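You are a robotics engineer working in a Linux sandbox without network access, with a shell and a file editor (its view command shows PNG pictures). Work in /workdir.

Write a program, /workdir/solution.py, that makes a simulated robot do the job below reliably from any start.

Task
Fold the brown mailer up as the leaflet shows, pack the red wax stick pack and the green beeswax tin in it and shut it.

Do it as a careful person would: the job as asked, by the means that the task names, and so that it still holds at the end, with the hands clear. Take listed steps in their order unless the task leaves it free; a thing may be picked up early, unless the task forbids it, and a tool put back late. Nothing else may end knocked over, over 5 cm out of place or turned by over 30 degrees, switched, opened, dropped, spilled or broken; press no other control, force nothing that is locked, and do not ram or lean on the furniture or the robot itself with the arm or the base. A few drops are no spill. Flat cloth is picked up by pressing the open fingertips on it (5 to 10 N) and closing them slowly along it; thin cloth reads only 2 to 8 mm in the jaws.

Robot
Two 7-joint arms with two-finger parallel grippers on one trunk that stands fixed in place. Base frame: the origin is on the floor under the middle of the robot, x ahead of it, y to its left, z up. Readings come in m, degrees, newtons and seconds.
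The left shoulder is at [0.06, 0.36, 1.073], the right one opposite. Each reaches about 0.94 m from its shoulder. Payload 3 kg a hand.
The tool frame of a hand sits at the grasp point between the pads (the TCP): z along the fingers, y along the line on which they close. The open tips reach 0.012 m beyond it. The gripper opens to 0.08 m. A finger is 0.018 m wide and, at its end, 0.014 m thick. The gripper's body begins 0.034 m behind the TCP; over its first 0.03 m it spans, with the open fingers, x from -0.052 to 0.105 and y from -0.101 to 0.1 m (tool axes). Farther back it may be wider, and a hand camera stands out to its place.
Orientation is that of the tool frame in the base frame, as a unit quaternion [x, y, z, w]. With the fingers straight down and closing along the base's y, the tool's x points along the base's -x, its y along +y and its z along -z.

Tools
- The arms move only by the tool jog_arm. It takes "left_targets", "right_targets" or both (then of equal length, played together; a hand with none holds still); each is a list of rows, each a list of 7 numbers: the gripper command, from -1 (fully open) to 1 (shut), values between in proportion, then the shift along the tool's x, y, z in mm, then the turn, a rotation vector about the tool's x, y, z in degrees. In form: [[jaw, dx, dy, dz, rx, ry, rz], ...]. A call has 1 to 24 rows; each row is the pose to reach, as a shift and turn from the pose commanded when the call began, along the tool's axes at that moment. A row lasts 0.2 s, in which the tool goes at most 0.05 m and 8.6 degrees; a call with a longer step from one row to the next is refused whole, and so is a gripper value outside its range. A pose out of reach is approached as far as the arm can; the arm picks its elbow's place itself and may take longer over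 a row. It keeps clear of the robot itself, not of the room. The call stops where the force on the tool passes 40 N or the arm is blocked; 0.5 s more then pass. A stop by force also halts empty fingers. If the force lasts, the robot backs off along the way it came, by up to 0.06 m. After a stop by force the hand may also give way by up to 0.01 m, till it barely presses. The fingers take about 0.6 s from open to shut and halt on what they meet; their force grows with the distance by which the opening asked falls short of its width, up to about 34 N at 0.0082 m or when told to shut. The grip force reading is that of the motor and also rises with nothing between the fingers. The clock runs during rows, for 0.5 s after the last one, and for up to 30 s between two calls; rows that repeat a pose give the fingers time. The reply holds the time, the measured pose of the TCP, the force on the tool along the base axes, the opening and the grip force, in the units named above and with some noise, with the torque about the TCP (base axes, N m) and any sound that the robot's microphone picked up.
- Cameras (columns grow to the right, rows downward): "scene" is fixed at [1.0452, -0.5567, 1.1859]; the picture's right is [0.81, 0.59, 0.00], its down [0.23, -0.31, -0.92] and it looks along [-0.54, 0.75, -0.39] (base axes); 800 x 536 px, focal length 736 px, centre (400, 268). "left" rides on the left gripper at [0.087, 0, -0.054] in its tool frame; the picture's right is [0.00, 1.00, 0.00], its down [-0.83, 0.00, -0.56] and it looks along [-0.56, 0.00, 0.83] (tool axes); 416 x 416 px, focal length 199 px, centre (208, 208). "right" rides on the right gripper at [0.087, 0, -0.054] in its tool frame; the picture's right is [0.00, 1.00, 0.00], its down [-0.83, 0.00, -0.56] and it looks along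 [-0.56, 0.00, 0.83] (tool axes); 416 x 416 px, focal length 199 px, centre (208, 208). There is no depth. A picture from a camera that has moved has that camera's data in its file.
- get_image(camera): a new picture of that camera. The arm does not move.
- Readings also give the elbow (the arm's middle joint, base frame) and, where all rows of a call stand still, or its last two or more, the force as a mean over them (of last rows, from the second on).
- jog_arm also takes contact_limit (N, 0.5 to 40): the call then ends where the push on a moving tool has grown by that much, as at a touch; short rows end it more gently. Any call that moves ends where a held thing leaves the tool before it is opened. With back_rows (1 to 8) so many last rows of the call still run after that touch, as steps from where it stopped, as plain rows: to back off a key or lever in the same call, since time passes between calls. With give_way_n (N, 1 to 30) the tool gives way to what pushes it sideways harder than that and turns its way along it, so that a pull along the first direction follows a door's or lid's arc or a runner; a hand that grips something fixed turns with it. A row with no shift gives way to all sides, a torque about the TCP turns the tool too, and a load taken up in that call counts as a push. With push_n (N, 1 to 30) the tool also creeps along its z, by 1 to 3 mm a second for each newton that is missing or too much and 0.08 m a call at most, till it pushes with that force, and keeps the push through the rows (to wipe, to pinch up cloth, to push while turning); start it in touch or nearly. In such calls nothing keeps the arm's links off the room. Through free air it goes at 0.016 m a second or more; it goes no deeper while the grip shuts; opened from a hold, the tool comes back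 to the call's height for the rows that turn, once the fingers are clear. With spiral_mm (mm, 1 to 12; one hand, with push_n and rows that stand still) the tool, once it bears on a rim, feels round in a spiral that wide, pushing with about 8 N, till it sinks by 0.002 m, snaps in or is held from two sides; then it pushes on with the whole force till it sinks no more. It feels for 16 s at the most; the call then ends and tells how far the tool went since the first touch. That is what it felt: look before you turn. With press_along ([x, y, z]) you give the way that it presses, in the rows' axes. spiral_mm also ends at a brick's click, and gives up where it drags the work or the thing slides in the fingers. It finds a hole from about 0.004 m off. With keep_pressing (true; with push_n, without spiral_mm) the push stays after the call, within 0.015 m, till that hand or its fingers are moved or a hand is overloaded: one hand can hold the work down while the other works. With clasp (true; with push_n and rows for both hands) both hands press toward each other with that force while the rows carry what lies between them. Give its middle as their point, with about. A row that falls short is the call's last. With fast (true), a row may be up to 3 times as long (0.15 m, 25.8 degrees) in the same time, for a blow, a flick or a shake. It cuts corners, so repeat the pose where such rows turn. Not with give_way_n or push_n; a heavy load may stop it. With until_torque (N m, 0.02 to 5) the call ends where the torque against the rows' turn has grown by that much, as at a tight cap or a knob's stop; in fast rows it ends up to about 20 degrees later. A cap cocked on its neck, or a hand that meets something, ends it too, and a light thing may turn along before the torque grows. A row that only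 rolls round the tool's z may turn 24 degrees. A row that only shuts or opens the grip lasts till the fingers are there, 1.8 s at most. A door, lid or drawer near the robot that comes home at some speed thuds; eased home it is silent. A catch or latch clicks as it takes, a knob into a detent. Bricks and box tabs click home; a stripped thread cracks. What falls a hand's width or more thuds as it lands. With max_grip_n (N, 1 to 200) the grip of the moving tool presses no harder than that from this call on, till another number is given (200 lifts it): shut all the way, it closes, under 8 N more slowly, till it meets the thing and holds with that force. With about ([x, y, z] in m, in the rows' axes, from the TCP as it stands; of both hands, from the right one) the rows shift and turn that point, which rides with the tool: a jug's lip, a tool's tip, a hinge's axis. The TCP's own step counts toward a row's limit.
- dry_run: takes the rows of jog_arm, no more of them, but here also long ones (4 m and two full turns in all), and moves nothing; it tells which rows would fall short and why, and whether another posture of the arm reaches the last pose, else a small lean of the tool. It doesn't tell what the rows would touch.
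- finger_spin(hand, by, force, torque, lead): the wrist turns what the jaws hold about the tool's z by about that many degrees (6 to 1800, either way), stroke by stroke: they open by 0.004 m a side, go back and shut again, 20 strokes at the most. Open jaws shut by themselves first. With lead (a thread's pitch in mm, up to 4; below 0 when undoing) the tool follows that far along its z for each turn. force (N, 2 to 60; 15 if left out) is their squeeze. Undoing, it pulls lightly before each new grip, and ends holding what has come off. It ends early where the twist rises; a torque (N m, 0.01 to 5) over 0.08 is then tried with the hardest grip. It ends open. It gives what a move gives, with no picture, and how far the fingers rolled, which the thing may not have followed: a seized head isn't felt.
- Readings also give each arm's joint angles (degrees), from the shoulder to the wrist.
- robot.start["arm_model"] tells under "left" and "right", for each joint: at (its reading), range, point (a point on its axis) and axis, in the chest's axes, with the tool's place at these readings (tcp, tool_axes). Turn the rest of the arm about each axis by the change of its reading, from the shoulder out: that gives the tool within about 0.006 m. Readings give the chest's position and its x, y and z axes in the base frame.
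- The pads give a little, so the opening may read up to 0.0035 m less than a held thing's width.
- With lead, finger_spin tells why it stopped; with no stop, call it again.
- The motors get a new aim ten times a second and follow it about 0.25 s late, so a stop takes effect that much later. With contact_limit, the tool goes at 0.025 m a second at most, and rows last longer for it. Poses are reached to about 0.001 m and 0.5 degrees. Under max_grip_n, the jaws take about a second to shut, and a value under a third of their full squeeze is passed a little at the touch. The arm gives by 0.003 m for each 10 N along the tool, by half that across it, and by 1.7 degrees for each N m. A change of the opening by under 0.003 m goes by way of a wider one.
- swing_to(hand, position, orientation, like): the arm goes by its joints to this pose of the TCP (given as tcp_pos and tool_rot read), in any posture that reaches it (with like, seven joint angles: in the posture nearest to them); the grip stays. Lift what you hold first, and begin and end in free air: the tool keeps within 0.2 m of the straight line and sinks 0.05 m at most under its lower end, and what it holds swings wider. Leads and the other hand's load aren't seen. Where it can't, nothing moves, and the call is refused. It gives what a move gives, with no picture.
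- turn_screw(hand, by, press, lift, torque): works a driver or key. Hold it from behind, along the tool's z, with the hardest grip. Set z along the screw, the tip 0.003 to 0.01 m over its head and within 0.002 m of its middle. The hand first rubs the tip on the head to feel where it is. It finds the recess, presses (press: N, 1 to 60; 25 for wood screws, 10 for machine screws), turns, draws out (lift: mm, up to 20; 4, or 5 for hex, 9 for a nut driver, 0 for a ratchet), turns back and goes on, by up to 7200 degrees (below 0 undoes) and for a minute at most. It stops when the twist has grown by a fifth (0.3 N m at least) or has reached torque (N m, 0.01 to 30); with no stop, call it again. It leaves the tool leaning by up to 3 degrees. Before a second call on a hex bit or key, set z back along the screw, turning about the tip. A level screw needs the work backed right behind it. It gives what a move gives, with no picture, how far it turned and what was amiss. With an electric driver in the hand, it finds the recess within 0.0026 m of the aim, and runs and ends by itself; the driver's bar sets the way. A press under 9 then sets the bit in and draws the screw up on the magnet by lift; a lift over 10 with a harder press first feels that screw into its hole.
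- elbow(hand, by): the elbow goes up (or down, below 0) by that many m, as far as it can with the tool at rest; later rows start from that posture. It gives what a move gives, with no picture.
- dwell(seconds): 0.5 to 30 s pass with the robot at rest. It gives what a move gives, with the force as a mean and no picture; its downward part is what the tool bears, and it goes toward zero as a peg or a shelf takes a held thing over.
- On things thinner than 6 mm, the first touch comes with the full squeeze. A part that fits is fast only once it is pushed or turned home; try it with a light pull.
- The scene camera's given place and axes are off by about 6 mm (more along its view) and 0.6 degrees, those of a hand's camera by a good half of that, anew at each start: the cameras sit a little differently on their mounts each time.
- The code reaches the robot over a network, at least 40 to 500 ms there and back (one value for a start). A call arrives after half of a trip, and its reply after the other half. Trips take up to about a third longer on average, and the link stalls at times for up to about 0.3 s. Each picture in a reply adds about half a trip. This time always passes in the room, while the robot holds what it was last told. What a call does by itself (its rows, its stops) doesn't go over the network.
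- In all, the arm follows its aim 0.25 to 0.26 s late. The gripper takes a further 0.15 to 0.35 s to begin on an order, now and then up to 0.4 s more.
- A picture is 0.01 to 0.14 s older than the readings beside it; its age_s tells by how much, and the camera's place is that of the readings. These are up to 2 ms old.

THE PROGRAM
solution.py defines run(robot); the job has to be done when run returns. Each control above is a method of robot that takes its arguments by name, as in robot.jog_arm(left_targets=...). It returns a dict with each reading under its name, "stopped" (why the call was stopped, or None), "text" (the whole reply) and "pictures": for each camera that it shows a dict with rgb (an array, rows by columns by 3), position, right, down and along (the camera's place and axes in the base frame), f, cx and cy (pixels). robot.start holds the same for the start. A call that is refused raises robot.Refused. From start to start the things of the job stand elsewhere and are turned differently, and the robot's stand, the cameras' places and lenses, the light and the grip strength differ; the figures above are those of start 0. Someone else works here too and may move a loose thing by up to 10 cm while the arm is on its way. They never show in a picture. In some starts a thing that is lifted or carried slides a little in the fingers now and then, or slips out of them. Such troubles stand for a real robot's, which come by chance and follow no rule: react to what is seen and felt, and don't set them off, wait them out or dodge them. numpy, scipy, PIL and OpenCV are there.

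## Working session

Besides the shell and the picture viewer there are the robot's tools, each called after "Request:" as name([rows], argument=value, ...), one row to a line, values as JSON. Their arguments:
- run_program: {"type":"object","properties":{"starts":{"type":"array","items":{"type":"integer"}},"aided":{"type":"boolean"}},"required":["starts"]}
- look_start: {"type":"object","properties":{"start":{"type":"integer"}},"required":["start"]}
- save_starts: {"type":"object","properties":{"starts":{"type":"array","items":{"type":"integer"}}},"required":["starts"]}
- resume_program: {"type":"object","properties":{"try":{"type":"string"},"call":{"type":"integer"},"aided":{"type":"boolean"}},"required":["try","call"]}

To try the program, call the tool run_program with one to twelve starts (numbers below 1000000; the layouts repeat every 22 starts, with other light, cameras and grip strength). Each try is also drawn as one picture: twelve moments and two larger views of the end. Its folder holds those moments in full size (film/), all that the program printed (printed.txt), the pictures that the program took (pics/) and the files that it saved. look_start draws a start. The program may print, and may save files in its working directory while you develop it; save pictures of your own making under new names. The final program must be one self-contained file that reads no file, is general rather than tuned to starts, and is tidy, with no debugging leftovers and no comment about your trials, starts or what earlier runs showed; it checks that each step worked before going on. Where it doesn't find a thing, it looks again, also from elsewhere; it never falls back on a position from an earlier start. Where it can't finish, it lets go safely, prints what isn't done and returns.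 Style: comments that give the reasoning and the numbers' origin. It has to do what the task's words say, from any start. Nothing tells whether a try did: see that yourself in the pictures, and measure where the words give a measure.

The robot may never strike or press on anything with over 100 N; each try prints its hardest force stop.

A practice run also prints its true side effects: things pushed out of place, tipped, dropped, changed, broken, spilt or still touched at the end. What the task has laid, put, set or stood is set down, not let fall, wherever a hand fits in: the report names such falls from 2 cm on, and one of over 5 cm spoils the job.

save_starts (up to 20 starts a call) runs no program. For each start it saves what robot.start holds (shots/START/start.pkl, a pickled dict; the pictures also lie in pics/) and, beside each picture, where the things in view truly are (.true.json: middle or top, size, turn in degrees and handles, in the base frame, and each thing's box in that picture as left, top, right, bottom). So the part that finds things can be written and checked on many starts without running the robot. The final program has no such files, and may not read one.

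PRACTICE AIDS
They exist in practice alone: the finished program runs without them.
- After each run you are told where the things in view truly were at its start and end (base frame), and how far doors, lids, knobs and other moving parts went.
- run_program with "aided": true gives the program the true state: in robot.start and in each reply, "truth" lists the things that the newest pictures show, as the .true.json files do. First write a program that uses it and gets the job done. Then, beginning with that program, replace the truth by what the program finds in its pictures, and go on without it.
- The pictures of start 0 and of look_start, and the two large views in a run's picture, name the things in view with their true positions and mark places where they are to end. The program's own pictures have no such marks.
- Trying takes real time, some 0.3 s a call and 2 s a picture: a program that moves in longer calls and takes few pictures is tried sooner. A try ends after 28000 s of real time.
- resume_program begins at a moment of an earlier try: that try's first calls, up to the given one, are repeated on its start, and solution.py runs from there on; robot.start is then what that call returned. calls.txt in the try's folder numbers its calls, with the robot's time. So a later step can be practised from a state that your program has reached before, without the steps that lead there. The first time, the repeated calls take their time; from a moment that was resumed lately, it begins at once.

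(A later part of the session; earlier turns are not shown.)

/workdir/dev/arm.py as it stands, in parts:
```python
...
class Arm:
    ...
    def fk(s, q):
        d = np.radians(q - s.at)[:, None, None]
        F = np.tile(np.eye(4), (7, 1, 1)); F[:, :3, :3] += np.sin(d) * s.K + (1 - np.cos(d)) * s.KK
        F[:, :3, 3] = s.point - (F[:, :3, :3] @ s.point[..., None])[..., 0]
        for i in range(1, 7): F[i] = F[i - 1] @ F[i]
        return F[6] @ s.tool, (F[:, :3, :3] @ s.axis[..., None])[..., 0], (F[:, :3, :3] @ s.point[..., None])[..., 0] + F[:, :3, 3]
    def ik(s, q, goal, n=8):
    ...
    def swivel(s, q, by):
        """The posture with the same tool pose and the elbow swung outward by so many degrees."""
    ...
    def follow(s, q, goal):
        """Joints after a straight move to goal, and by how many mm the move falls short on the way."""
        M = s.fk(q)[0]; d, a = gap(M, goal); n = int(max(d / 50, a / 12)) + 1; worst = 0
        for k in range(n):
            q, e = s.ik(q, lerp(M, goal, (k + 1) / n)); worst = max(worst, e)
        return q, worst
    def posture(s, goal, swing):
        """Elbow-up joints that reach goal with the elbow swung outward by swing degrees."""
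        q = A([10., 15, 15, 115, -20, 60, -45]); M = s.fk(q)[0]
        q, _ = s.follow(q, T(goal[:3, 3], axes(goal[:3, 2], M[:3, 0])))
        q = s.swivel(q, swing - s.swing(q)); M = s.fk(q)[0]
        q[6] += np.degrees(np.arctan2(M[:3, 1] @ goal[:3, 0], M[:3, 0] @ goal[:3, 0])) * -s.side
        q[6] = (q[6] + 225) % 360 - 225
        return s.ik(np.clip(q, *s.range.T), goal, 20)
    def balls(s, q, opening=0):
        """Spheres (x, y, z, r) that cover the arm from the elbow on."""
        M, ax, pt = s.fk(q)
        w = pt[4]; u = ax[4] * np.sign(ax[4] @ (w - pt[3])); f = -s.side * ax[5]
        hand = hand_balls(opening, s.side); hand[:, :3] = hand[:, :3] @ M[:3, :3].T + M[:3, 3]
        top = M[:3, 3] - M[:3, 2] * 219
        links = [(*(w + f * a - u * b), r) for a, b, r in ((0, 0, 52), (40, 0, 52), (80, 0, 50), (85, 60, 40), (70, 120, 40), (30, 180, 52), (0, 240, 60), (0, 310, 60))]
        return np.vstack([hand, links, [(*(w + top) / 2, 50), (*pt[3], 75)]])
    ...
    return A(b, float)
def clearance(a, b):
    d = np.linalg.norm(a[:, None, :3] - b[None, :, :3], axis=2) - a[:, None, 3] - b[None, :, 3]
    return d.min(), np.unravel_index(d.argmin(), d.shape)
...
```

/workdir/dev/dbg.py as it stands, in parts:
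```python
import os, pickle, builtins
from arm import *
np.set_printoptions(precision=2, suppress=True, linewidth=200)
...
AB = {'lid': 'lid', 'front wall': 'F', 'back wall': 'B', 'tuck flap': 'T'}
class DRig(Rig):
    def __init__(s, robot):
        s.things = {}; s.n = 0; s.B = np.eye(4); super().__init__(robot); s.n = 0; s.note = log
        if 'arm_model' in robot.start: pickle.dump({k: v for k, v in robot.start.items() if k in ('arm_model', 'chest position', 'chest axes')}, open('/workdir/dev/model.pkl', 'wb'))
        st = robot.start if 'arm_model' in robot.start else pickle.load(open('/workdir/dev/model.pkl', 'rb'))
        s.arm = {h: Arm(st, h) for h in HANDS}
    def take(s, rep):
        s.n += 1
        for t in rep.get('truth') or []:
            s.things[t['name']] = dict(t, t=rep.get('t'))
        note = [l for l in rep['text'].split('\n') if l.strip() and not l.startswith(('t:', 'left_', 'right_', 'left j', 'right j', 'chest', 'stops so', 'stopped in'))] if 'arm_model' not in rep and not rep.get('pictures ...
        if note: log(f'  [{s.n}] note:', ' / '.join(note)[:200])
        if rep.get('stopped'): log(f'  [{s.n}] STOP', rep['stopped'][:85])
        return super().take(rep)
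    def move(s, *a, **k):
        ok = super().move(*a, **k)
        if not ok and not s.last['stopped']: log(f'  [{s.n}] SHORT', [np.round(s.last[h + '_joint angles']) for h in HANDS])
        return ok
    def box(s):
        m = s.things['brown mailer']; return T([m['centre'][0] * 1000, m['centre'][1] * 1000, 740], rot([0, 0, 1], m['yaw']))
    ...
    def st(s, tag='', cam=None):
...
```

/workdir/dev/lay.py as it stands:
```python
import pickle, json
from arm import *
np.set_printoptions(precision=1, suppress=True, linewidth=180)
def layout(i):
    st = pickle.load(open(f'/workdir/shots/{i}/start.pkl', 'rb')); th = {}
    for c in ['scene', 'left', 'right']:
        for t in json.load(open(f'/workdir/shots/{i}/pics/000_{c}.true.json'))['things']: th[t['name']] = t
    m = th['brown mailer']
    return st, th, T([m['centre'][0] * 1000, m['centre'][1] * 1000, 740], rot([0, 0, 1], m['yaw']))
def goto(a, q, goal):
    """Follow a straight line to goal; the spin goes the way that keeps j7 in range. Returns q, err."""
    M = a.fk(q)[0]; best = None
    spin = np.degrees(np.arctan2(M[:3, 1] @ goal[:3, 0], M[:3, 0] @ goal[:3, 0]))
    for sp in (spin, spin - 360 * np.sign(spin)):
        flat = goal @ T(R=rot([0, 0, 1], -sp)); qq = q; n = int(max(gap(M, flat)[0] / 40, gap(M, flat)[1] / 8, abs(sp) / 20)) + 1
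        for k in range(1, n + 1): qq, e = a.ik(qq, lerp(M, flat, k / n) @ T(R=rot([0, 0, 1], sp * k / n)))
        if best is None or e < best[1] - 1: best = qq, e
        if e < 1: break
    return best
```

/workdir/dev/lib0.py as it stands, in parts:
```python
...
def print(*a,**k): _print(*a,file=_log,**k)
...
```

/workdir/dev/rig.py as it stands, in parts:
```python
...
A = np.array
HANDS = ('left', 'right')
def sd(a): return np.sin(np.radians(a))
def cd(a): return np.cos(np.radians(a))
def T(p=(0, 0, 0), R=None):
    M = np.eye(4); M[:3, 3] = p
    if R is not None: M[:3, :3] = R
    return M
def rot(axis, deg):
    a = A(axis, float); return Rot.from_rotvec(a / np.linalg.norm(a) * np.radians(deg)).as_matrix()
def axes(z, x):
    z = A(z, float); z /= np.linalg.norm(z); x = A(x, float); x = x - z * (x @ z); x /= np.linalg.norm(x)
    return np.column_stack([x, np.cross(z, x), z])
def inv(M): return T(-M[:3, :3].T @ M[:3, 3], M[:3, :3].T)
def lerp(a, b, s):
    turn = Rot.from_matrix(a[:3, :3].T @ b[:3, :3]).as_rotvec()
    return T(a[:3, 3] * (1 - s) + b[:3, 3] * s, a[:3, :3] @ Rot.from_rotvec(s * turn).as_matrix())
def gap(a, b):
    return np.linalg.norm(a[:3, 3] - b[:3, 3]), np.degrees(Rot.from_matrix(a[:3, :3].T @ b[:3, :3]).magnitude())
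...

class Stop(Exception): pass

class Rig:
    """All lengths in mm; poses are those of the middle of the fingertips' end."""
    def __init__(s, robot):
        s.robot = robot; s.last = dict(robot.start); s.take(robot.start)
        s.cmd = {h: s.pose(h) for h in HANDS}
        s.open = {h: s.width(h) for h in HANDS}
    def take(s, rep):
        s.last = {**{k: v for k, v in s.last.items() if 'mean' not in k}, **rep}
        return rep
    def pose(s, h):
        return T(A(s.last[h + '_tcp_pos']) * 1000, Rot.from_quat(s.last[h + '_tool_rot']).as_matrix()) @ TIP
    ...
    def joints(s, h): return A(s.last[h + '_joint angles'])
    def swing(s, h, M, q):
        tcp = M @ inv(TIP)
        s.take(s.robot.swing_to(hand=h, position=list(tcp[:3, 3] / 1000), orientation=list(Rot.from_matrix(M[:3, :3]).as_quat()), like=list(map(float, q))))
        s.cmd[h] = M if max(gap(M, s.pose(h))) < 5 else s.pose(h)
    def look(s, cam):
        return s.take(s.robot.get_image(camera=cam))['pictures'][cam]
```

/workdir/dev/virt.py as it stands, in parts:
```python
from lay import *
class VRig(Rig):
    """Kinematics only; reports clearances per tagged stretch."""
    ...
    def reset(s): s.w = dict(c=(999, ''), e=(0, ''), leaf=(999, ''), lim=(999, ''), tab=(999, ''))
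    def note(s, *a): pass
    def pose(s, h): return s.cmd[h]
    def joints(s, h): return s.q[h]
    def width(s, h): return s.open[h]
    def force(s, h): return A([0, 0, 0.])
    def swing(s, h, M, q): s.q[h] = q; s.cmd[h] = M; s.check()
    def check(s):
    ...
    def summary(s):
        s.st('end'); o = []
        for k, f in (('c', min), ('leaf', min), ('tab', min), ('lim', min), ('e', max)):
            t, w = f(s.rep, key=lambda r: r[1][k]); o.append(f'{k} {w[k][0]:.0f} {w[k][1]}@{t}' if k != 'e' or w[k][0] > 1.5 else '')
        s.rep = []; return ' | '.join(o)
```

```bash
cd /workdir/dev; python3 - <<'EOF'
s=open('arm.py').read()
a=s.index("    def posture(s"); b=s.index("    def balls(s")
s=s[:a]+'''    def postures(s, goal):
        """Joint sets that reach goal, with the elbow swung outward by 10 to 85 degrees."""
        q = A([-25., 40, 55, 115, -30, 65, -45]); M = s.fk(q)[0]
        q, _ = s.follow(q, T(goal[:3, 3], axes(goal[:3, 2], M[:3, 0]))); M = s.fk(q)[0]
        spin = np.degrees(np.arctan2(M[:3, 1] @ goal[:3, 0], M[:3, 0] @ goal[:3, 0])) * -s.side
        found = []; first = q
        for swings in ((40, 55, 70, 85), (25, 10)):
            q = first; q[6] = -45
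            for swing in swings:
                q = s.swivel(q, swing - s.swing(q)); M = s.fk(q)[0]; p = q.copy()
                p[6] += np.degrees(np.arctan2(M[:3, 1] @ goal[:3, 0], M[:3, 0] @ goal[:3, 0])) * -s.side
                p[6] = (p[6] + 225) % 360 - 225
                flipped = p * (1, -1, 1, 1, 1, 1, 1) - 180 * np.sign(p) * (1, 0, 1, 0, 0, 0, 0)
                for p in (p, flipped):
                    if s.margin(p) > 3:
                        p, e = s.ik(p, goal)
                        if e < 1: found.append(p)
        return found
    def margin(s, q): return np.minimum(q - s.range[:, 0], s.range[:, 1] - q).min()
'''+s[b:]
open('arm.py','w').write(s)
EOF
cat > plan.py <<'EOF'
from arm import *
LINKS = 23
class Ghost:
    """Stands in for the Rig while a step is rehearsed: it only notes the poses."""
    real = False
    def __init__(s, g):
        s.cmd = {}; s.open = dict(g.open); s.track = []; s.first = {}
    def enter(s, poses):
        s.first = poses; s.cmd = dict(poses); s.track.append((dict(s.cmd), dict(s.open)))
    def move(s, paths, opening=None, **_):
        paths = {h: ([w] if isinstance(w, np.ndarray) else list(w)) for h, w in paths.items()}
        if opening is not None:
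            for h in paths: s.open[h] = opening.get(h, s.open[h]) if isinstance(opening, dict) else opening
        for i in range(max(map(len, paths.values()))):
            to = {h: w[min(i, len(w) - 1)] for h, w in paths.items()}
            n = int(max(max(gap(s.cmd[h], to[h]) / A([60, 15])) for h in to)) + 1; at = dict(s.cmd)
            for k in range(n):
                s.cmd.update({h: lerp(at[h], to[h], (k + 1) / n) for h in to})
                if max(max(gap(s.cmd[h], s.track[-1][0][h]) / A([15, 5])) for h in to) > 1: s.track.append((dict(s.cmd), dict(s.open)))
        return True
    def pose(s, h): return s.cmd[h]
    def force(s, h): return np.zeros(3)
    def width(s, h): return s.open[h]
    def __getattr__(s, name): return lambda *a, **k: True
def tracks(g, h, ghost):
    """For every posture at the step's entry: (score, joints, spheres along the step)."""
    arm = g.arm[h]; out = []
    if h not in ghost.first: return [(50, None, A([arm.balls(g.joints(h), g.open[h])] * len(ghost.track)), '')]
    for q0 in arm.postures(ghost.first[h]):
        q = q0; balls = []; score = (50, ''); at = None
        for cmd, opening in ghost.track:
            if cmd[h] is not at:
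                p, e = arm.ik(q, cmd[h]); at = cmd[h]
                b = arm.balls(p, opening[h])
                score = min(score, (2 * arm.margin(p) - 4 - e, 'lim'), (70 - np.abs(p - q).max(), 'jump'), (g.room(b[LINKS:]) - 15, 'room')); q = p
                if score[0] < -30: break
            balls.append(b)
        else: out.append((score[0], q0, A(balls), score[1]))
    return out
def plan(g, step, *args):
    ghost = Ghost(g); step(ghost, *args); best = (-999, None, 'none')
    rights = tracks(g, 'right', ghost)
    for sl, ql, bl, wl in tracks(g, 'left', ghost):
        for sr, qr, br, wr in rights:
            d = np.linalg.norm(bl[:, :, None, :3] - br[:, None, :, :3], axis=3) - bl[:, :, None, 3] - br[:, None, :, 3]
            c = min(d[:, LINKS:].min(), d[:, :, LINKS:].min()) - 10
            qs = {h: q for h, q in zip(HANDS, (ql, qr)) if q is not None}
            score = min(sl, sr, c, 25) + (min(sl, 40) + min(sr, 40) + min(c, 40)) / 10 - sum(np.abs(q - g.joints(h))[:3].max() / 60 + abs(g.arm[h].swing(q) - 35) / 20 for h, q in qs.items())
            if score > best[0]: best = (score, qs, f'L {sl:.0f}{wl} R {sr:.0f}{wr} c {c:.0f} sw {[round(g.arm[h].swing(q)) for h, q in qs.items()]}')
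    return best
def perform(g, step, variants):
    best = None
    for args in variants:
        p = plan(g, step, *args)
        if best is None or p[0] > best[0][0] + 3: best = p, args
        if best[0][0] > 18: break
    (score, qs, why), args = best
    g.note(step.__name__, f'{score:.0f}', why, [a for a in args if not isinstance(a, np.ndarray)])
    if qs is None: raise Stop('out of reach')
    g.postures = qs
    return step(g, *args)
def leaflet_room(L, balls):
    p = (balls[:, :3] - L[:3, 3]) @ L[:3, :3] - (0, -60, 0); u = A([0, sd(22), cd(22)])
    near = np.outer(np.clip(p @ u, 0, 318), u); near[:, 0] = np.clip(p[:, 0], -210, 210)
    return np.linalg.norm(p - near, axis=1) - balls[:, 3]
EOF
python3 - <<'EOF'
s=open('/workdir/dev/rig.py').read()
s=s.replace("    def look(s", '''    def enter(s, poses):
        order = list(poses)
        if len(order) == 2:
            room = lambda a, b: min(clearance(s.arm[a].balls(s.joints(a) * (1 - t) + s.postures[a] * t), s.arm[b].balls(s.joints(b)))[0] for t in np.linspace(0, 1, 9))
            order.sort(key=lambda h: -room(h, HANDS[h == 'left']))
        for h in order: s.swing(h, poses[h], s.postures[h])
    def room(s, balls):
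        return min((balls[:, 2] - balls[:, 3]).min() - 740, 999 if s.L is None else leaflet_room(s.L, balls).min())
    def settle(g, goals):
        g.move(goals, step=1, hold=1)
        bias = {h: 0.0 for h in goals}
        for _ in range(3):
            err = {h: g.pose(h)[2, 3] - M[2, 3] for h, M in goals.items()}
            if max(map(abs, err.values())) < 0.5: break
            for h in goals: bias[h] -= err[h] * 0.8
            g.move({h: T((0, 0, bias[h])) @ M for h, M in goals.items()}, step=0.7, hold=1)
    def press(g, h, newtons, way=(0, 0, -1), rate=3.5, most=5):
        for _ in range(6):
            lack = newtons + g.force(h) @ way
            if lack < 0.15 * newtons: return True
            g.move({h: T(A(way) * min(lack / rate, most)) @ g.cmd[h]}, step=1.5, hold=2)
        return False
    def look(s''')
s=s.replace("class Stop(Exception): pass","""class Stop(Exception): pass
def clearance(a, b):
    d = np.linalg.norm(a[:, None, :3] - b[None, :, :3], axis=2) - a[:, None, 3] - b[None, :, 3]
    return d.min(), np.unravel_index(d.argmin(), d.shape)
def leaflet_room(L, balls):
    p = (balls[:, :3] - L[:3, 3]) @ L[:3, :3] - (0, -60, 0); u = A([0, sd(22), cd(22)])
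    near = np.outer(np.clip(p @ u, 0, 318), u); near[:, 0] = np.clip(p[:, 0], -210, 210)
    return np.linalg.norm(p - near, axis=1) - balls[:, 3]
""").replace('''of the fingertips' end."""''','''of the fingertips' end."""\n    real = True; L = None''')
open('/workdir/dev/rig.py','w').write(s)
s=open('/workdir/dev/plan.py').read(); open('/workdir/dev/plan.py','w').write(s[:s.index('def leaflet_room')])
s=open('/workdir/dev/arm.py').read(); a=s.index('def clearance'); b=s.index('PART ='); open('/workdir/dev/arm.py','w').write(s[:a]+s[b:])
s=open('/workdir/dev/virt.py').read()
s=s.replace("from lay import *","from lay import *\nfrom plan import *").replace("    def note(s, *a): pass","    def note(s, *a):\n        if len(a) == 4 and 'sw' in str(a[2]) or a[-2:-1] == ('none',): s.why = ' '.join(map(str, a))\n    def press(s, *a, **k): return True")
s=s.replace("def swing(s, h, M, q): s.q[h] = q; s.cmd[h] = M; s.check()","def swing(s, h, M, q):\n        q0 = s.q[h]\n        for t in np.linspace(0, 1, 12): s.q[h] = q0 * (1 - t) + q * t; s.check()\n        s.cmd[h] = M; s.st('swing' + h[0])")
open('/workdir/dev/virt.py','w').write(s)
s=open('/workdir/dev/dbg.py').read()
s=s.replace("from arm import *","from plan import *").replace("        note = [l","        l = s.things.get('mailer leaflet')\n        if l: s.L = T([l['centre'][0] * 1000, l['centre'][1] * 1000, 740], rot([0, 0, 1], l['yaw']))\n        note = [l")
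open('/workdir/dev/dbg.py','w').write(s)
EOF
cat > fold.py <<'EOF'
from plan import *
CARD = 3.0
def other(h): return HANDS[h == 'left']
def fingers(B, p, lean=0, cam=-1, edge=0, off=0):
    """Hand that closes along X, leans toward +Y by lean, has its camera toward cam*Y; the tip's edge on side edge*Y, off mm along X, is at p."""
    R = axes((0, -sd(lean), -cd(lean)), (0, cam, 0))
    return B @ T(A(p, float) - R[:, 0] * 9 * edge * cam - A([off, 0, 0]), R)
def sideways(B, side): return B @ T(R=rot([0, 0, 1], -90 * side))
def on_wall(hinge, out, r, a):
    """(y, z) of the outer face of a panel hinged at y=hinge that lay toward out*Y, r from the hinge, folded by a."""
    return hinge + out * (r * cd(a) + 1.5 * sd(a)), 1.5 + r * sd(a) - 1.5 * cd(a)
def up(M, z): return T((0, 0, z)) @ M
def front_wall(g, B, H):
    P = other(H)
    hold = lambda z, y=16: fingers(B, (0, y, z), 20, 1, 1)
    def push(r, a, lean, edge=1): return fingers(B, (0, *on_wall(-51.5, -1, r, a)), -lean, -1, edge)
    g.enter({P: fingers(B, (0, -140, 150), 0, -1, 1), H: hold(150, 60)})
    g.move({H: [hold(40), hold(9)], P: [fingers(B, (0, -125, 40), 0, -1, 1), fingers(B, (0, -118, 7), 0, -1, 1)]}, opening={H: 60, P: 40})
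    g.move({H: hold(1), P: fingers(B, (0, -118, 3), 0, -1, 1)}, step=1.2, hold=2)
    g.press(H, 24); g.st('press')
    g.settle({P: fingers(B, (0, -116, 0.7), 0, -1, 1)})
    g.press(P, 12, B[:3, 1], 2.3, 8); g.st('squeeze')
    r = min(54, -51.5 - ((inv(B) @ g.cmd[P])[1, 3] + 9)); g.note('r', r)
    g.move({P: [push(r - d, a, l) for d, a, l in ((0, 10, 0), (1, 20, 0), (2, 30, 4), (3, 40, 9), (4, 50, 16), (5, 60, 25))]}, step=8, hold=2); g.st('60')
    g.move({P: [push(45, 66, 27)] + [push(45, a, 35) for a in (80, 95, 110, 125)]}, step=8, hold=2); g.st('125')
    g.move({H: [hold(12, 20), hold(40, 70)]}, step=15); g.st('left')
    g.move({P: [push(42, 140, 30), push(38, 155, 25), push(35, 169, 20)]}, step=6, hold=3); g.st('169')
    g.move({P: [push(38, 155, 25), push(42, 140, 30), push(42, 120, 35), push(42, 100, 35), push(42, 80, 35)]}, step=8)
    g.move({P: fingers(B, (0, -120, 130), -10), H: hold(130, 110)}); g.st('free', 'scene')
def back_start(g, B, H):
    P = other(H)
    hold = lambda z: fingers(B, (0, 106, z), 28, 1, 1)
    def lift(r, a, lean): return fingers(B, (0, *on_wall(51.5, -1, r, a)), -lean, -1, 1)
    g.enter({P: fingers(B, (0, -120, 130), -10), H: hold(130)})
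    g.move({H: [hold(40), hold(9)], P: [fingers(B, (0, -95, 30), 0, -1, 1), fingers(B, (0, -64, 7), 0, -1, 1)]}, opening={H: 60, P: 40})
    g.move({H: hold(1), P: fingers(B, (0, -64, 3), 0, -1, 1)}, step=1.2, hold=2)
    g.press(H, 24); g.st('press')
    g.settle({P: fingers(B, (0, -58, 0.7), 0, -1, 1)})
    g.press(P, 12, B[:3, 1], 2.3, 8); g.st('squeeze', 'scene')
    r = min(99, 51.5 - ((inv(B) @ g.cmd[P])[1, 3] + 9)); g.note('r', r)
    g.move({P: [lift(r - d, a, l) for d, a, l in ((0, 10, 0), (1, 20, 0), (2, 30, 4))]}, step=10, hold=2); g.st('30', 'scene')
    g.move({P: [lift(r - d, a, l) for d, a, l in ((3, 40, 10), (4, 50, 18), (5, 60, 27), (7, 68, 33), (8, 75, 35))]}, step=10, hold=2); g.st('75', 'scene')
    g.move({P: [lift(95, 60, 35), lift(97, 45, 35), lift(120, 32, 30)]}, step=12, hold=2); g.st('free', 'scene')
    g.move({H: [hold(15), fingers(B, (0, 160, 90), 15, 1, 1), fingers(B, (0, 170, 220), 0, 1, 1)], P: [lift(150, 30, 20), fingers(B, (0, -120, 150)), fingers(B, (0, -120, 220))]}, step=25); g.st('off', 'scene')
def back_wall(g, B, H, m):
    P = other(H); S = sideways(B, m)
    hold = lambda z: fingers(S, (0, 185, z), 20, 1, 1)
    def push(r, a, lean): return fingers(B, (0, *on_wall(51.5, 1, r, a)), lean, 1, -1)
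    g.enter({P: hold(200), H: fingers(B, (0, 200, 220), 0, 1)})
    g.move({P: [hold(90), hold(9)], H: g.cmd[H]}, opening={P: 66, H: 0}, step=15); g.move({P: hold(1)}, step=1.2, hold=2)
    g.press(P, 26); g.st('side', 'scene')
    g.move({H: [fingers(B, (0, 245, 190), 0, 1, -1), fingers(B, (0, 245, 100), 0, 1, -1)]}, step=30)
    g.move({H: [fingers(B, (0, 51.5 + 214 * cd(a), 214 * sd(a) - 25), 0, 1, -1) for a in (36, 45, 55, 65)]}, step=15, hold=2); g.st('65', 'scene')
    g.move({H: [push(190, 75, 15), push(185, 85, 30)]}, step=15, hold=2); g.st('85', 'scene')
    g.move({H: [push(150, 90, 35), push(50, 95, 33)]}, step=20, hold=2); g.st('slid', 'scene')
    g.move({H: [push(50, a, l) for a, l in ((110, 25), (125, 18), (138, 12), (148, 10))]}, step=7, hold=4); g.st('148', 'scene')
    g.move({H: [push(50, a, l) for a, l in ((130, 18), (110, 28), (90, 40), (75, 45))]}, step=10, hold=2); g.st('rel', 'scene')
    g.move({H: [fingers(B, (0, 130, 120), 25, 1), fingers(B, (0, 150, 270), 0, 1)], P: [hold(60), hold(250)]}, step=30); g.st('off', 'scene')
def roles(B):
    return HANDS if B[1, 0] > -sd(85) and B[0, 0] > 0 else HANDS[::-1]
def walls(g, B):
    perform(g, front_wall, [(B, h) for h in roles(B)]); yield
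    perform(g, back_start, [(B, h) for h in roles(B)]); yield
    perform(g, back_wall, [(B, h, m * (1 if h == 'left' else -1)) for m in (1, -1) for h in roles(B)]); yield
EOF
cat > v1.py <<'EOF'
import sys,time
from virt import *
import fold
for i in map(int,sys.argv[2:]) if len(sys.argv)>2 else range(22):
    g=VRig(i); t=time.time()
    try:
        for _ in getattr(fold,sys.argv[1])(g,g.B): print(i,g.why,'||',g.summary(),f'{time.time()-t:.1f}s'); t=time.time()
    except Stop as e: print(i,g.why,e)
EOF
export OMP_NUM_THREADS=1; python3 v1.py walls 16 0 18 21 1 20 13
```

```text
16 front_wall 33 L 50 R 36jump c 42 sw [40, 55] ['left'] || c 11 box/box@left | leaf 138 lcam@free | tab 28 rcam@free | lim 27 r4@free |  1.2s
16 back_start 36 L 50 R 36jump c 78 sw [40, 40] ['left'] || c 61 box/finger@75 | leaf 82 lcam@press | tab 14 lcam@press | lim 27 r4@swingr |  1.2s
16 back_wall 36 L 46lim R 50 c 74 sw [40, 40] ['left', 1] || c 52 body/box@148 | leaf 19 lcam@65 | tab 17 lcam@rel | lim 21 l2@rel |  1.5s
0 front_wall 33 L 50 R 38jump c 38 sw [40, 55] ['left'] || c 11 box/box@left | leaf 132 lcam@free | tab 28 rcam@free | lim 27 r2@125 |  1.0s
0 back_start 36 L 50 R 41jump c 66 sw [41, 40] ['left'] || c 61 box/finger@75 | leaf 76 lcam@press | tab 14 lcam@press | lim 27 l2@press |  0.8s
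0 back_wall 36 L 50 R 50 c 67 sw [26, 40] ['left', 1] || c 52 body/box@148 | leaf 13 lcam@65 | tab 17 lcam@rel | lim 25 l2@rel |  1.1s
18 front_wall 35 L 50 R 45lim c 42 sw [27, 40] ['left'] || c 11 box/box@left | leaf 168 lbody@swingl | tab 28 rcam@free | lim 24 r2@125 |  0.9s
18 back_start 36 L 50 R 50 c 96 sw [28, 40] ['left'] || c 61 box/finger@75 | leaf 126 lcam@press | tab 14 lcam@press | lim 30 r2@free |  1.0s
18 back_wall 32 L 50 R 50 c 45 sw [26, 0] ['left', -1] || c 50 fork/wrist@148 | leaf 86 lcam@65 | tab 17 lcam@rel | lim 25 l2@rel |  2.1s
21 front_wall -999 none ['right'] out of reach
1 front_wall -10 L 13lim R 9lim c -6 sw [12, 85] ['right'] || c 4 wrist/fork@60 | leaf 999 @swingr | tab 28 lcam@free | lim 7 r2@press |  1.8s
1 back_start 23 L 27lim R 24lim c 19 sw [12, 69] ['right'] || c 29 wrist/fork@30 | leaf 999 @swingr | tab 14 rcam@press | lim 14 r2@press |  0.7s
1 back_wall 35 L 50 R 49jump c 74 sw [40, 40] ['right', -1] || c 52 box/body@148 | leaf 999 @swingr | tab 17 rcam@rel | lim 21 r2@rel |  1.0s
20 front_wall 32 L 37jump R 50 c 31 sw [55, 54] ['right'] || c 11 box/box@left | leaf 107 rcam@free | tab 28 lcam@free | lim 29 r2@press |  1.1s
20 back_start 36 L 46jump R 50 c 52 sw [40, 40] ['right'] || c 61 finger/box@75 | leaf 51 rcam@press | tab 14 rcam@press | lim 31 r2@press |  1.1s
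20 back_wall 36 L 50 R 48lim c 74 sw [40, 40] ['right', -1] || c 52 box/body@148 | leaf -12 rcam@65 | tab 17 rcam@rel | lim 22 r2@rel |  1.2s
13 front_wall 7 L 50 R 4lim c 37 sw [54, 70] ['left'] || c 11 box/box@left | leaf 121 lbody@swingl | tab 28 rcam@free | lim 4 r4@free |  0.9s
13 back_start 11 L 50 R 4lim c 55 sw [41, 55] ['left'] || c 61 box/finger@75 | leaf 101 lcam@press | tab 14 lcam@press | lim 4 r4@swingr |  1.1s
13 back_wall 36 L 46lim R 50 c 74 sw [40, 40] ['left', 1] || c 52 body/box@148 | leaf 41 lcam@65 | tab 17 lcam@rel | lim 11 r4@swingl |  1.2s
```

```bash
cd /workdir/dev; cat > exp.py <<'EOF'
from dbg import *
from fold import *
def run(robot):
    g=DRig(robot); g.look('scene'); B=g.B=g.box(); g.st('start')
    perform(g, front_wall, [(B, h) for h in roles(B)]); B=g.B=g.box()
    perform(g, back_start, [(B, h) for h in roles(B)])
    perform(g, back_wall, [(B, h, m * (1 if h == 'left' else -1)) for m in (1, -1) for h in roles(B)])
EOF
```

```text
(no output)
```

Request:
run_program(starts=[16], aided=true)

```text
start 16: the program ran to its end; ended at 107 s after 59 calls; force stops 2, the hardest at 40 N; side effects: none; picture: runs/018_start16/film.png
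truly, at the start (base frame, m): brown mailer middle [0.532, -0.045, 0.741], turned -43.0 degrees; red wax stick pack middle [0.471, 0.191, 0.748], turned 27.0 degrees; brown mailer inside top [0.534, -0.042, 0.743], turned -43.0 degrees; green beeswax tin middle [0.334, 0.148, 0.749], turned -48.0 degrees; brown mailer right front ear middle [0.556, -0.177, 0.741], turned to -0.0 degrees (shut 90.0, open 0.0); brown mailer front wall middle [0.476, -0.105, 0.741], turned to 0.0 degrees (shut 90.0, open 0.0); brown mailer right outer wall middle [0.619, -0.126, 0.741], turned to -0.0 degrees (shut 90.0, open 0.0); brown mailer right wall top middle [0.644, -0.149, 0.741], turned to -0.0 degrees (shut 90.0, open 0.0); brown mailer right inner wall middle [0.668, -0.171, 0.741], turned to -0.0 degrees (shut 90.0, open 0.0); brown mailer left lid wing middle [0.569, 0.142, 0.741], turned to 0.0 degrees (shut 90.0, open 0.0); brown mailer left back ear middle [0.507, 0.087, 0.741], turned to 0.0 degrees (shut 90.0, open 0.0); brown mailer right back ear middle [0.665, -0.059, 0.741], turned to 0.0 degrees (shut 90.0, open 0.0); mailer leaflet middle [0.778, 0.236, 0.887], turned -47.0 degrees; brown mailer left inner wall middle [0.395, 0.081, 0.741], turned to -0.0 degrees (shut 90.0, open 0.0); brown mailer left front ear middle [0.398, -0.032, 0.741], turned to -0.0 degrees (shut 90.0, open 0.0); brown mailer back wall middle [0.587, 0.015, 0.741], turned to -0.0 degrees (shut 90.0, open 0.0)
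truly, at the end (base frame, m): brown mailer middle [0.557, -0.014, 0.742], turned -40.0 degrees; red wax stick pack middle [0.471, 0.191, 0.748], turned 27.0 degrees; brown mailer inside top [0.559, -0.011, 0.743], turned -40.0 degrees; green beeswax tin middle [0.334, 0.148, 0.749], turned -48.0 degrees; brown mailer right inner wall middle [0.699, -0.134, 0.742], turned to 0.1 degrees (shut 90.0, open 0.0); brown mailer right wall top middle [0.673, -0.113, 0.742], turned to -0.1 degrees (shut 90.0, open 0.0); brown mailer right front ear middle [0.587, -0.145, 0.747], turned to 0.0 degrees (shut 90.0, open 0.0); brown mailer right outer wall middle [0.647, -0.091, 0.742], turned to 0.0 degrees (shut 90.0, open 0.0); mailer leaflet middle [0.788, 0.245, 0.887], turned -46.0 degrees; brown mailer back wall middle [0.61, 0.048, 0.742], turned to -0.0 degrees (shut 90.0, open 0.0); brown mailer lid middle [0.661, 0.11, 0.742], turned to 0.2 degrees (shut 90.0, open 0.0); brown mailer right lid wing middle [0.737, 0.046, 0.742], turned to -0.0 degrees (shut 90.0, open 0.0); brown mailer right back ear middle [0.691, -0.022, 0.742], turned to 0.1 degrees (shut 90.0, open 0.0); brown mailer left lid wing middle [0.586, 0.174, 0.742], turned to -0.0 degrees (shut 90.0, open 0.0); brown mailer tuck flap middle [0.711, 0.168, 0.742], turned to -0.0 degrees (shut 90.0, open 0.0); brown mailer left back ear middle [0.527, 0.117, 0.742], turned to 0.1 degrees (shut 90.0, open 0.0)
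truly, parts that move: brown mailer right front ear turns from 90 (shut) to 0 (open) degrees: -0 at the start, -0 to -0 on the way, 0 at the end; brown mailer front wall turns from 90 (shut) to 0 (open) degrees: 0 at the start, 0 to 52.4 on the way, 10.7 at the end; brown mailer right outer wall turns from 90 (shut) to 0 (open) degrees: -0 at the start, -0 to 0.5 on the way, 0 at the end; brown mailer right wall top turns from 90 (shut) to 0 (open) degrees: -0 at the start, -0.2 to -0 on the way, -0.1 at the end; brown mailer right inner wall turns from 90 (shut) to 0 (open) degrees: -0 at the start, -0 to 0.2 on the way, 0.1 at the end; brown mailer left lid wing turns from 90 (shut) to 0 (open) degrees: 0 at the start, 0 to 0 on the way, -0 at the end; brown mailer left back ear turns from 90 (shut) to 0 (open) degrees: 0 at the start, 0 to 0.1 on the way, 0.1 at the end; brown mailer right back ear turns from 90 (shut) to 0 (open) degrees: 0 at the start, 0 to 0.1 on the way, 0.1 at the end
```

```bash
cd /workdir; dev/L 70 190
```

```text
== 018_start16 17:32:26
[1] 0s start l(-228,171,301|-0,1,0) r(89,-99,290|-1,-0,0)  box(0,0,1) 0 t0?
front_wall 33 L 50 R 36jump c 42 sw [40, 55] ['left']
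[8] 17s press l(0.7,7.5,5.8|-6,0,23) r(-0.1,-128,2.8|0,-0,0)  box(0,0,1) 0 t0
[12] 23s squeeze l(0.9,7.9,5.8|-5,1,22) r(-0.5,-121,0.5|0,-12,5)  box(0,0,1) 0 t0
r 54
[13] 26s 60 l(2.1,12,5.9|-1,9,20) r(-0.1,-90,46|4,-18,19) F=52 box(1,6,1) 0 t0
  [14] STOP stopped in row 4 (right hand): the force on the tool passed its limit at 40 N (the re
[14] 28s 125 l(2.2,13,6.4|1,0,1) r(0.6,-76,52|-1,-1,0) F=30 box(2,6,1) 0 t0
[15] 29s left l(-0.5,62,42|-1,0,1) r(0.2,-76,52|0,-0,-1) F=30 box(2,6,2) 0 t0
[16] 34s 169 l(-0.6,62,42|-0,0,0) r(-0.5,-27,6.4|0,-0,0) F=30 box(2,6,2) 0 t0
[19] 38s free l(0.8,100,132|-1,-0,-1) r(-0.4,-120,130|0,-0,1) F=30? box(2,6,2) 0 t0?
back_start 36 L 50 R 37jump c 77 sw [40, 40] ['left']
[25] 49s press l(-0.2,98,7.1|-9,-2,22) r(0.3,-72,4.1|1,-0,1)  box(-5,35,1) 3 t0
[30] 56s squeeze l(-0.0,98,7.1|-7,-0,20) r(-0.4,-68,3.0|-1,-11,25)  box(-5,35,1) 3 t0?
r 99
  [31] STOP stopped in row 3 (right hand): the force on the tool passed its limit at 40 N (the re
[32] 57s 30 l(0.2,99,7.4|0,0,2) r(0.3,-64,3.5|-1,0,0)  box(-5,33,1) 3 t0?
[34] 62s 75 l(0.2,99,7.3|-2,0,3) r(-0.0,18,83|-1,1,0) F=11? box(-5,33,1) 3 t0?
[36] 65s free l(0.2,99,7.3|-0,-0,4) r(-0.1,-58,58|-0,0,0) F=11? box(-5,33,1) 3 t0?
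[38] 68s off l(1.1,161,219|-0,0,0) r(0.1,-120,220|1,-0,-0) F=11? box(-5,33,2) 3 t0?
back_wall 36 L 46lim R 50 c 74 sw [40, 40] ['left', 1]
[46] 86s side l(-0.6,200,220|1,-0,0) r(177,1.4,4.6|-5,-8,22) F=11? box(-4,34,2) 3 t0?
[49] 92s 65 l(0.2,151,169|-1,0,-0) r(177,1.5,4.6|-5,-8,23) F=11? box(-4,34,2) 3 t0?
[51] 94s 85 l(-0.2,77,182|-0,-0,0) r(177,1.5,4.6|-5,-8,23) F=11? box(-4,34,2) 3 t0?
[53] 97s slid l(0.3,55,46|-1,0,0) r(177,1.5,4.6|-4,-7,23) F=11? box(-4,34,2) 3 t0?
[55] 101s 148 l(0.8,19,27|-1,1,-0) r(177,1.5,4.6|-5,-7,22) F=11? box(-4,34,2) 3 t0?
[57] 104s rel l(0.2,72,43|0,-0,-0) r(177,1.6,4.6|-4,-7,22) F=11? box(-4,34,2) 3 t0?
[59] 107s off l(-0.5,150,270|-1,-1,0) r(176,-1.4,254|-1,0,1) F=11? box(-4,34,2) 3 t0?
```

```bash
cd /workdir/dev; python3 - <<'EOF'
s=open('fold.py').read()
a=s.index("    g.move({P: [push(r - d, a, l)"); b=s.index("    g.move({H: [hold(12, 20)")
s=s[:a]+'''    g.move({P: [push(r - d, a, 0) for d, a in ((0, 10), (1, 20), (1, 30), (1, 40), (0, 50))]}, step=8, hold=1); g.st('50')
    g.move({P: [push(62, 48, 0), push(70, 40, 5), push(70, 15, 20), push(64, 11, 20)]}, step=10); g.st('let go')
    g.move({P: [push(r, a, l) for r, a, l in ((57, 13, 20), (54, 22, 20), (52, 35, 22), (50, 50, 26), (47, 65, 30))]}, step=6, hold=1); g.st('65')
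    g.move({P: [push(45, a, 35) for a in (80, 95, 110, 125)]}, step=8, hold=2); g.st('125')
'''+s[b:]
s=s.replace("g.press(P, 12, B[:3, 1], 2.3, 8); g.st('squeeze', 'scene')","g.press(P, 9, B[:3, 1], 2.3, 8); g.st('squeeze', 'scene')")
a=s.index("    g.move({P: [lift(r - d, a, l)"); b=s.index("    g.move({H: [hold(15)")
s=s[:a]+'''    g.move({P: [lift(r - d, a, l) for d, a, l in ((0, 10, 0), (1, 20, 0), (1, 30, 4))]}, step=10, hold=2); g.st('30', 'scene')
    g.move({P: [lift(r - d, a, l) for d, a, l in ((1, 40, 8), (1, 50, 12), (0, 60, 16), (0, 68, 18), (0, 75, 20))]}, step=10, hold=2); g.st('75', 'scene')
    g.move({P: [lift(r + 2, 60, 20), lift(r + 4, 45, 20), lift(120, 35, 20)]}, step=12, hold=2); g.st('free', 'scene')
'''+s[b:]
open('fold.py','w').write(s)
s=open('dbg.py').read()
s=s.replace("        return ok","        if not ok and s.strict: s.st('failed', 'scene'); raise Stop('failed')\n        return ok").replace("class DRig(Rig):","class DRig(Rig):\n    strict = True")
open('dbg.py','w').write(s)
EOF
cat > ../solution.py <<'EOF'
import sys; sys.path.insert(0,'/workdir/dev')
import exp, rig
def run(robot):
    try: exp.run(robot)
    except rig.Stop as e: print(e)
EOF
```

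```text
(no output)
```

Request:
run_program(starts=[16], aided=true)

```text
start 16: the program ran to its end; ended at 22 s after 12 calls; force stops 1, the hardest at 40 N; side effects: kit box is still touched; picture: runs/019_start16/film.png
truly, at the start (base frame, m): brown mailer middle [0.532, -0.045, 0.741], turned -43.0 degrees; red wax stick pack middle [0.471, 0.191, 0.748], turned 27.0 degrees; brown mailer inside top [0.534, -0.042, 0.743], turned -43.0 degrees; green beeswax tin middle [0.334, 0.148, 0.749], turned -48.0 degrees; brown mailer right front ear middle [0.556, -0.177, 0.741], turned to -0.0 degrees (shut 90.0, open 0.0); brown mailer front wall middle [0.476, -0.105, 0.741], turned to 0.0 degrees (shut 90.0, open 0.0); brown mailer right outer wall middle [0.619, -0.126, 0.741], turned to -0.0 degrees (shut 90.0, open 0.0); brown mailer right wall top middle [0.644, -0.149, 0.741], turned to -0.0 degrees (shut 90.0, open 0.0); brown mailer right inner wall middle [0.668, -0.171, 0.741], turned to -0.0 degrees (shut 90.0, open 0.0); brown mailer left lid wing middle [0.569, 0.142, 0.741], turned to 0.0 degrees (shut 90.0, open 0.0); brown mailer left back ear middle [0.507, 0.087, 0.741], turned to 0.0 degrees (shut 90.0, open 0.0); brown mailer right back ear middle [0.665, -0.059, 0.741], turned to 0.0 degrees (shut 90.0, open 0.0); mailer leaflet middle [0.778, 0.236, 0.887], turned -47.0 degrees; brown mailer left inner wall middle [0.395, 0.081, 0.741], turned to -0.0 degrees (shut 90.0, open 0.0); brown mailer left front ear middle [0.398, -0.032, 0.741], turned to -0.0 degrees (shut 90.0, open 0.0); brown mailer back wall middle [0.587, 0.015, 0.741], turned to -0.0 degrees (shut 90.0, open 0.0)
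truly, at the end (base frame, m): brown mailer middle [0.535, -0.043, 0.741], turned -43.0 degrees; red wax stick pack middle [0.471, 0.191, 0.748], turned 27.0 degrees; brown mailer inside top [0.538, -0.04, 0.743], turned -43.0 degrees; green beeswax tin middle [0.334, 0.148, 0.749], turned -48.0 degrees; brown mailer front wall middle [0.48, -0.103, 0.742], turned to 0.6 degrees (shut 90.0, open 0.0); brown mailer back wall middle [0.591, 0.018, 0.742], turned to 0.0 degrees (shut 90.0, open 0.0); brown mailer left front ear middle [0.402, -0.029, 0.742], turned to 0.0 degrees (shut 90.0, open 0.0); brown mailer right front ear middle [0.559, -0.175, 0.742], turned to 0.0 degrees (shut 90.0, open 0.0); brown mailer right outer wall middle [0.623, -0.124, 0.742], turned to 0.1 degrees (shut 90.0, open 0.0); brown mailer left outer wall middle [0.448, 0.038, 0.742], turned to 0.2 degrees (shut 90.0, open 0.0); brown mailer right back ear middle [0.669, -0.057, 0.742], turned to 0.0 degrees (shut 90.0, open 0.0); brown mailer left back ear middle [0.511, 0.089, 0.742], turned to 0.1 degrees (shut 90.0, open 0.0); brown mailer right wall top middle [0.647, -0.147, 0.742], turned to -0.0 degrees (shut 90.0, open 0.0); brown mailer lid middle [0.646, 0.076, 0.742], turned to -0.0 degrees (shut 90.0, open 0.0); brown mailer left wall top middle [0.423, 0.061, 0.742], turned to -0.0 degrees (shut 90.0, open 0.0); brown mailer right lid wing middle [0.719, 0.009, 0.742], turned to 0.0 degrees (shut 90.0, open 0.0)
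truly, parts that move: brown mailer right front ear turns from 90 (shut) to 0 (open) degrees: -0 at the start, -0 to -0 on the way, 0 at the end; brown mailer front wall turns from 90 (shut) to 0 (open) degrees: 0 at the start, 0 to 0.6 on the way, 0.6 at the end; brown mailer right outer wall turns from 90 (shut) to 0 (open) degrees: -0 at the start, -0 to 0.2 on the way, 0.1 at the end; brown mailer right wall top turns from 90 (shut) to 0 (open) degrees: -0 at the start, -0 to -0 on the way, -0 at the end; brown mailer right inner wall turns from 90 (shut) to 0 (open) degrees: -0 at the start, -0 to -0 on the way, -0 at the end; brown mailer left lid wing turns from 90 (shut) to 0 (open) degrees: 0 at the start, 0 to 0 on the way, 0 at the end; brown mailer left back ear turns from 90 (shut) to 0 (open) degrees: 0 at the start, 0 to 0.1 on the way, 0.1 at the end; brown mailer right back ear turns from 90 (shut) to 0 (open) degrees: 0 at the start, 0 to 0 on the way, 0 at the end
failed
```

```bash
cd /workdir; dev/L 70 190
```

```text
== 019_start16 17:34:39
[1] 0s start l(-228,171,301|-0,1,0) r(89,-99,290|-1,-0,0)  box(0,0,1) 0 t0?
front_wall 33 L 50 R 37jump c 42 sw [40, 55] ['left']
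[7] 15s press l(0.4,7.5,5.8|-4,0,21) r(-0.2,-127,2.4|-0,-0,-0)  box(0,0,1) 0 t0
[10] 21s squeeze l(0.9,8.7,5.9|-3,2,20) r(0.3,-120,1.0|0,-13,4)  box(1,2,1) 0 t0
r 54
  [11] STOP stopped in row 3 (left hand): the force on the tool passed its limit at 40 N (the rea
[12] 22s failed l(1.6,10,7.0|1,1,1) r(-0.3,-117,3.7|0,-0,0)  box(1,4,1) 0 t0?
```

```bash
cd /workdir/dev; python3 - <<'EOF'
s=open('fold.py').read()
s=s.replace("g.press(H, 24); g.st('press')","g.press(H, 20); g.move({H: T(-2.6 * B[:3, 1]) @ g.cmd[H]}, step=1); g.st('press')")
s=s.replace("g.press(P, 12, B[:3, 1], 2.3, 8)","g.press(P, 11, B[:3, 1], 2.3, 8)")
s=s.replace("r = min(54, ","r = min(55.5, ")
s=s.replace("g.move({P: [push(r - d, a, 0) for d, a in ((0, 10), (1, 20), (1, 30), (1, 40), (0, 50))]}","g.move({P: [push(r - d, a, 0) for d, a in ((0, 2), (0, 5), (0, 10), (1, 20), (1, 30), (1, 40), (0, 50))]}")
s=s.replace("((0, 10, 0), (1, 20, 0), (1, 30, 4))","((0, 1.5, 0), (0, 4, 0), (0, 10, 0), (1, 20, 0), (1, 30, 4))")
open('fold.py','w').write(s)
EOF
```

```text
(no output)
```

Request:
run_program(starts=[16], aided=true)

```text
start 16: the program ran to its end; ended at 38 s after 18 calls; force stops 0; side effects: kit box front is still touched; picture: runs/020_start16/film.png
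truly, at the start (base frame, m): brown mailer middle [0.532, -0.045, 0.741], turned -43.0 degrees; red wax stick pack middle [0.471, 0.191, 0.748], turned 27.0 degrees; brown mailer inside top [0.534, -0.042, 0.743], turned -43.0 degrees; green beeswax tin middle [0.334, 0.148, 0.749], turned -48.0 degrees; brown mailer right front ear middle [0.556, -0.177, 0.741], turned to -0.0 degrees (shut 90.0, open 0.0); brown mailer front wall middle [0.476, -0.105, 0.741], turned to 0.0 degrees (shut 90.0, open 0.0); brown mailer right outer wall middle [0.619, -0.126, 0.741], turned to -0.0 degrees (shut 90.0, open 0.0); brown mailer right wall top middle [0.644, -0.149, 0.741], turned to -0.0 degrees (shut 90.0, open 0.0); brown mailer right inner wall middle [0.668, -0.171, 0.741], turned to -0.0 degrees (shut 90.0, open 0.0); brown mailer left lid wing middle [0.569, 0.142, 0.741], turned to 0.0 degrees (shut 90.0, open 0.0); brown mailer left back ear middle [0.507, 0.087, 0.741], turned to 0.0 degrees (shut 90.0, open 0.0); brown mailer right back ear middle [0.665, -0.059, 0.741], turned to 0.0 degrees (shut 90.0, open 0.0); mailer leaflet middle [0.778, 0.236, 0.887], turned -47.0 degrees; brown mailer left inner wall middle [0.395, 0.081, 0.741], turned to -0.0 degrees (shut 90.0, open 0.0); brown mailer left front ear middle [0.398, -0.032, 0.741], turned to -0.0 degrees (shut 90.0, open 0.0); brown mailer back wall middle [0.587, 0.015, 0.741], turned to -0.0 degrees (shut 90.0, open 0.0)
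truly, at the end (base frame, m): brown mailer middle [0.535, -0.043, 0.741], turned -43.0 degrees; red wax stick pack middle [0.471, 0.191, 0.748], turned 27.0 degrees; brown mailer inside top [0.538, -0.04, 0.743], turned -43.0 degrees; green beeswax tin middle [0.334, 0.148, 0.749], turned -48.0 degrees; brown mailer front wall middle [0.517, -0.062, 0.758], turned to 146.4 degrees (shut 90.0, open 0.0); brown mailer back wall middle [0.591, 0.017, 0.741], turned to 0.0 degrees (shut 90.0, open 0.0); brown mailer left front ear middle [0.436, 0.006, 0.764], turned to -19.0 degrees (shut 90.0, open 0.0); brown mailer right front ear middle [0.591, -0.138, 0.764], turned to -19.0 degrees (shut 90.0, open 0.0); brown mailer lid middle [0.645, 0.076, 0.742], turned to -0.0 degrees (shut 90.0, open 0.0); brown mailer left back ear middle [0.511, 0.089, 0.742], turned to 0.0 degrees (shut 90.0, open 0.0); brown mailer right back ear middle [0.668, -0.057, 0.742], turned to 0.0 degrees (shut 90.0, open 0.0); brown mailer left outer wall middle [0.447, 0.038, 0.741], turned to 0.0 degrees (shut 90.0, open 0.0); brown mailer right outer wall middle [0.622, -0.124, 0.741], turned to 0.0 degrees (shut 90.0, open 0.0); brown mailer left lid wing middle [0.572, 0.144, 0.742], turned to -0.0 degrees (shut 90.0, open 0.0); brown mailer right lid wing middle [0.718, 0.009, 0.742], turned to -0.0 degrees (shut 90.0, open 0.0); brown mailer left wall top middle [0.423, 0.061, 0.742], turned to -0.0 degrees (shut 90.0, open 0.0)
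truly, parts that move: brown mailer right front ear turns from 90 (shut) to 0 (open) degrees: -0 at the start, -19 to -0 on the way, -19 at the end; brown mailer front wall turns from 90 (shut) to 0 (open) degrees: 0 at the start, 0 to 146.4 on the way, 146.4 at the end; brown mailer right outer wall turns from 90 (shut) to 0 (open) degrees: -0 at the start, -0 to -0 on the way, 0 at the end; brown mailer right wall top turns from 90 (shut) to 0 (open) degrees: -0 at the start, -0 to -0 on the way, -0 at the end; brown mailer right inner wall turns from 90 (shut) to 0 (open) degrees: -0 at the start, -0 to -0 on the way, -0 at the end; brown mailer left lid wing turns from 90 (shut) to 0 (open) degrees: 0 at the start, 0 to 0 on the way, -0 at the end; brown mailer left back ear turns from 90 (shut) to 0 (open) degrees: 0 at the start, 0 to 0 on the way, 0 at the end; brown mailer right back ear turns from 90 (shut) to 0 (open) degrees: 0 at the start, 0 to 0 on the way, 0 at the end
failed
```

```bash
cd /workdir; dev/L 70 190
```

```text
== 020_start16 17:36:55
[1] 0s start l(-228,171,301|-0,1,0) r(89,-99,290|-1,-0,0)  box(0,0,1) 0 t0?
front_wall 33 L 50 R 36jump c 39 sw [40, 55] ['left']
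[8] 16s press l(0.6,7.7,5.8|-5,4,17) r(-0.1,-128,2.5|0,-0,0)  box(0,0,1) 0 t0
[11] 22s squeeze l(0.8,8.0,5.8|-4,5,17) r(-0.3,-121,0.6|-0,-15,3)  box(0,0,1) 0 t0
r 55.5
[12] 25s 50 l(1.3,9.6,5.9|-1,9,16) r(-0.3,-100,45|-1,-12,8) F=45 box(1,4,1) 0 t0
[13] 27s let go l(1.6,9.0,5.6|-3,8,18) r(-0.3,-124,9.3|1,0,0) F=18 box(1,2,1) 0 t0
[14] 30s 65 l(1.6,8.8,5.6|-2,7,16) r(0.2,-81,39|0,-4,-0) F=62 box(1,2,1) 0 t0
[15] 33s 125 l(1.7,8.7,5.6|-2,7,17) r(-0.5,-34,35|2,-2,3) F=122 box(1,2,1) 0 t0
[16] 35s left l(-0.0,61,43|0,-1,-0) r(-1.2,-34,35|0,-2,4) F=121 box(1,4,1) 0 t0
  [17] SHORT [array([-15.,  56.,  50., 104., -30.,  45., -88.]), array([ -42.,   69.,   64.,  129., -107.,   40.,   46.])]
[18] 37s failed l(0.0,62,43|-0,1,-0) r(-1.1,-24,22|-0,0,34) F=146? lfe=-18? rfe=-18? box(1,4,1) 0 t0?
```

```bash
cd /workdir/dev; cat > exp.py <<'EOF'
from dbg import *
from fold import *
def run(robot):
    g=DRig(robot); g.strict=False; g.look('scene'); B=g.B=g.box(); g.st('start'); P='right'; g.open[P]=40; g.open['left']=60
    def push(r, a, lean, edge=1): return fingers(B, (0, *on_wall(-51.5, -1, r, a)), -lean, -1, edge)
    for a in (128,132,136,140,144):
        g.move({P:push(45,a,30)},step=2,hold=3); g.st(f'{a}','left')
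    for t in (0,10,30,30,60):
        for k in range(0,t,10): g.take(robot.dwell(seconds=10))
        g.st(f'held {t}','left')
        g.move({P:[push(45,a,35) for a in (130,115,100,85,68)]},step=12,hold=3); g.st('free','left')
        if t==60: break
        g.move({P:[push(45,a,35) for a in (85,100,115,128)]},step=12); g.move({P:push(45,144,30)},step=2.5,hold=3); g.st('again','left')
    for t in (10,30):
        g.take(robot.dwell(seconds=t)); g.st('later','left')
    g.look('scene')
EOF
```

```text
(no output)
```

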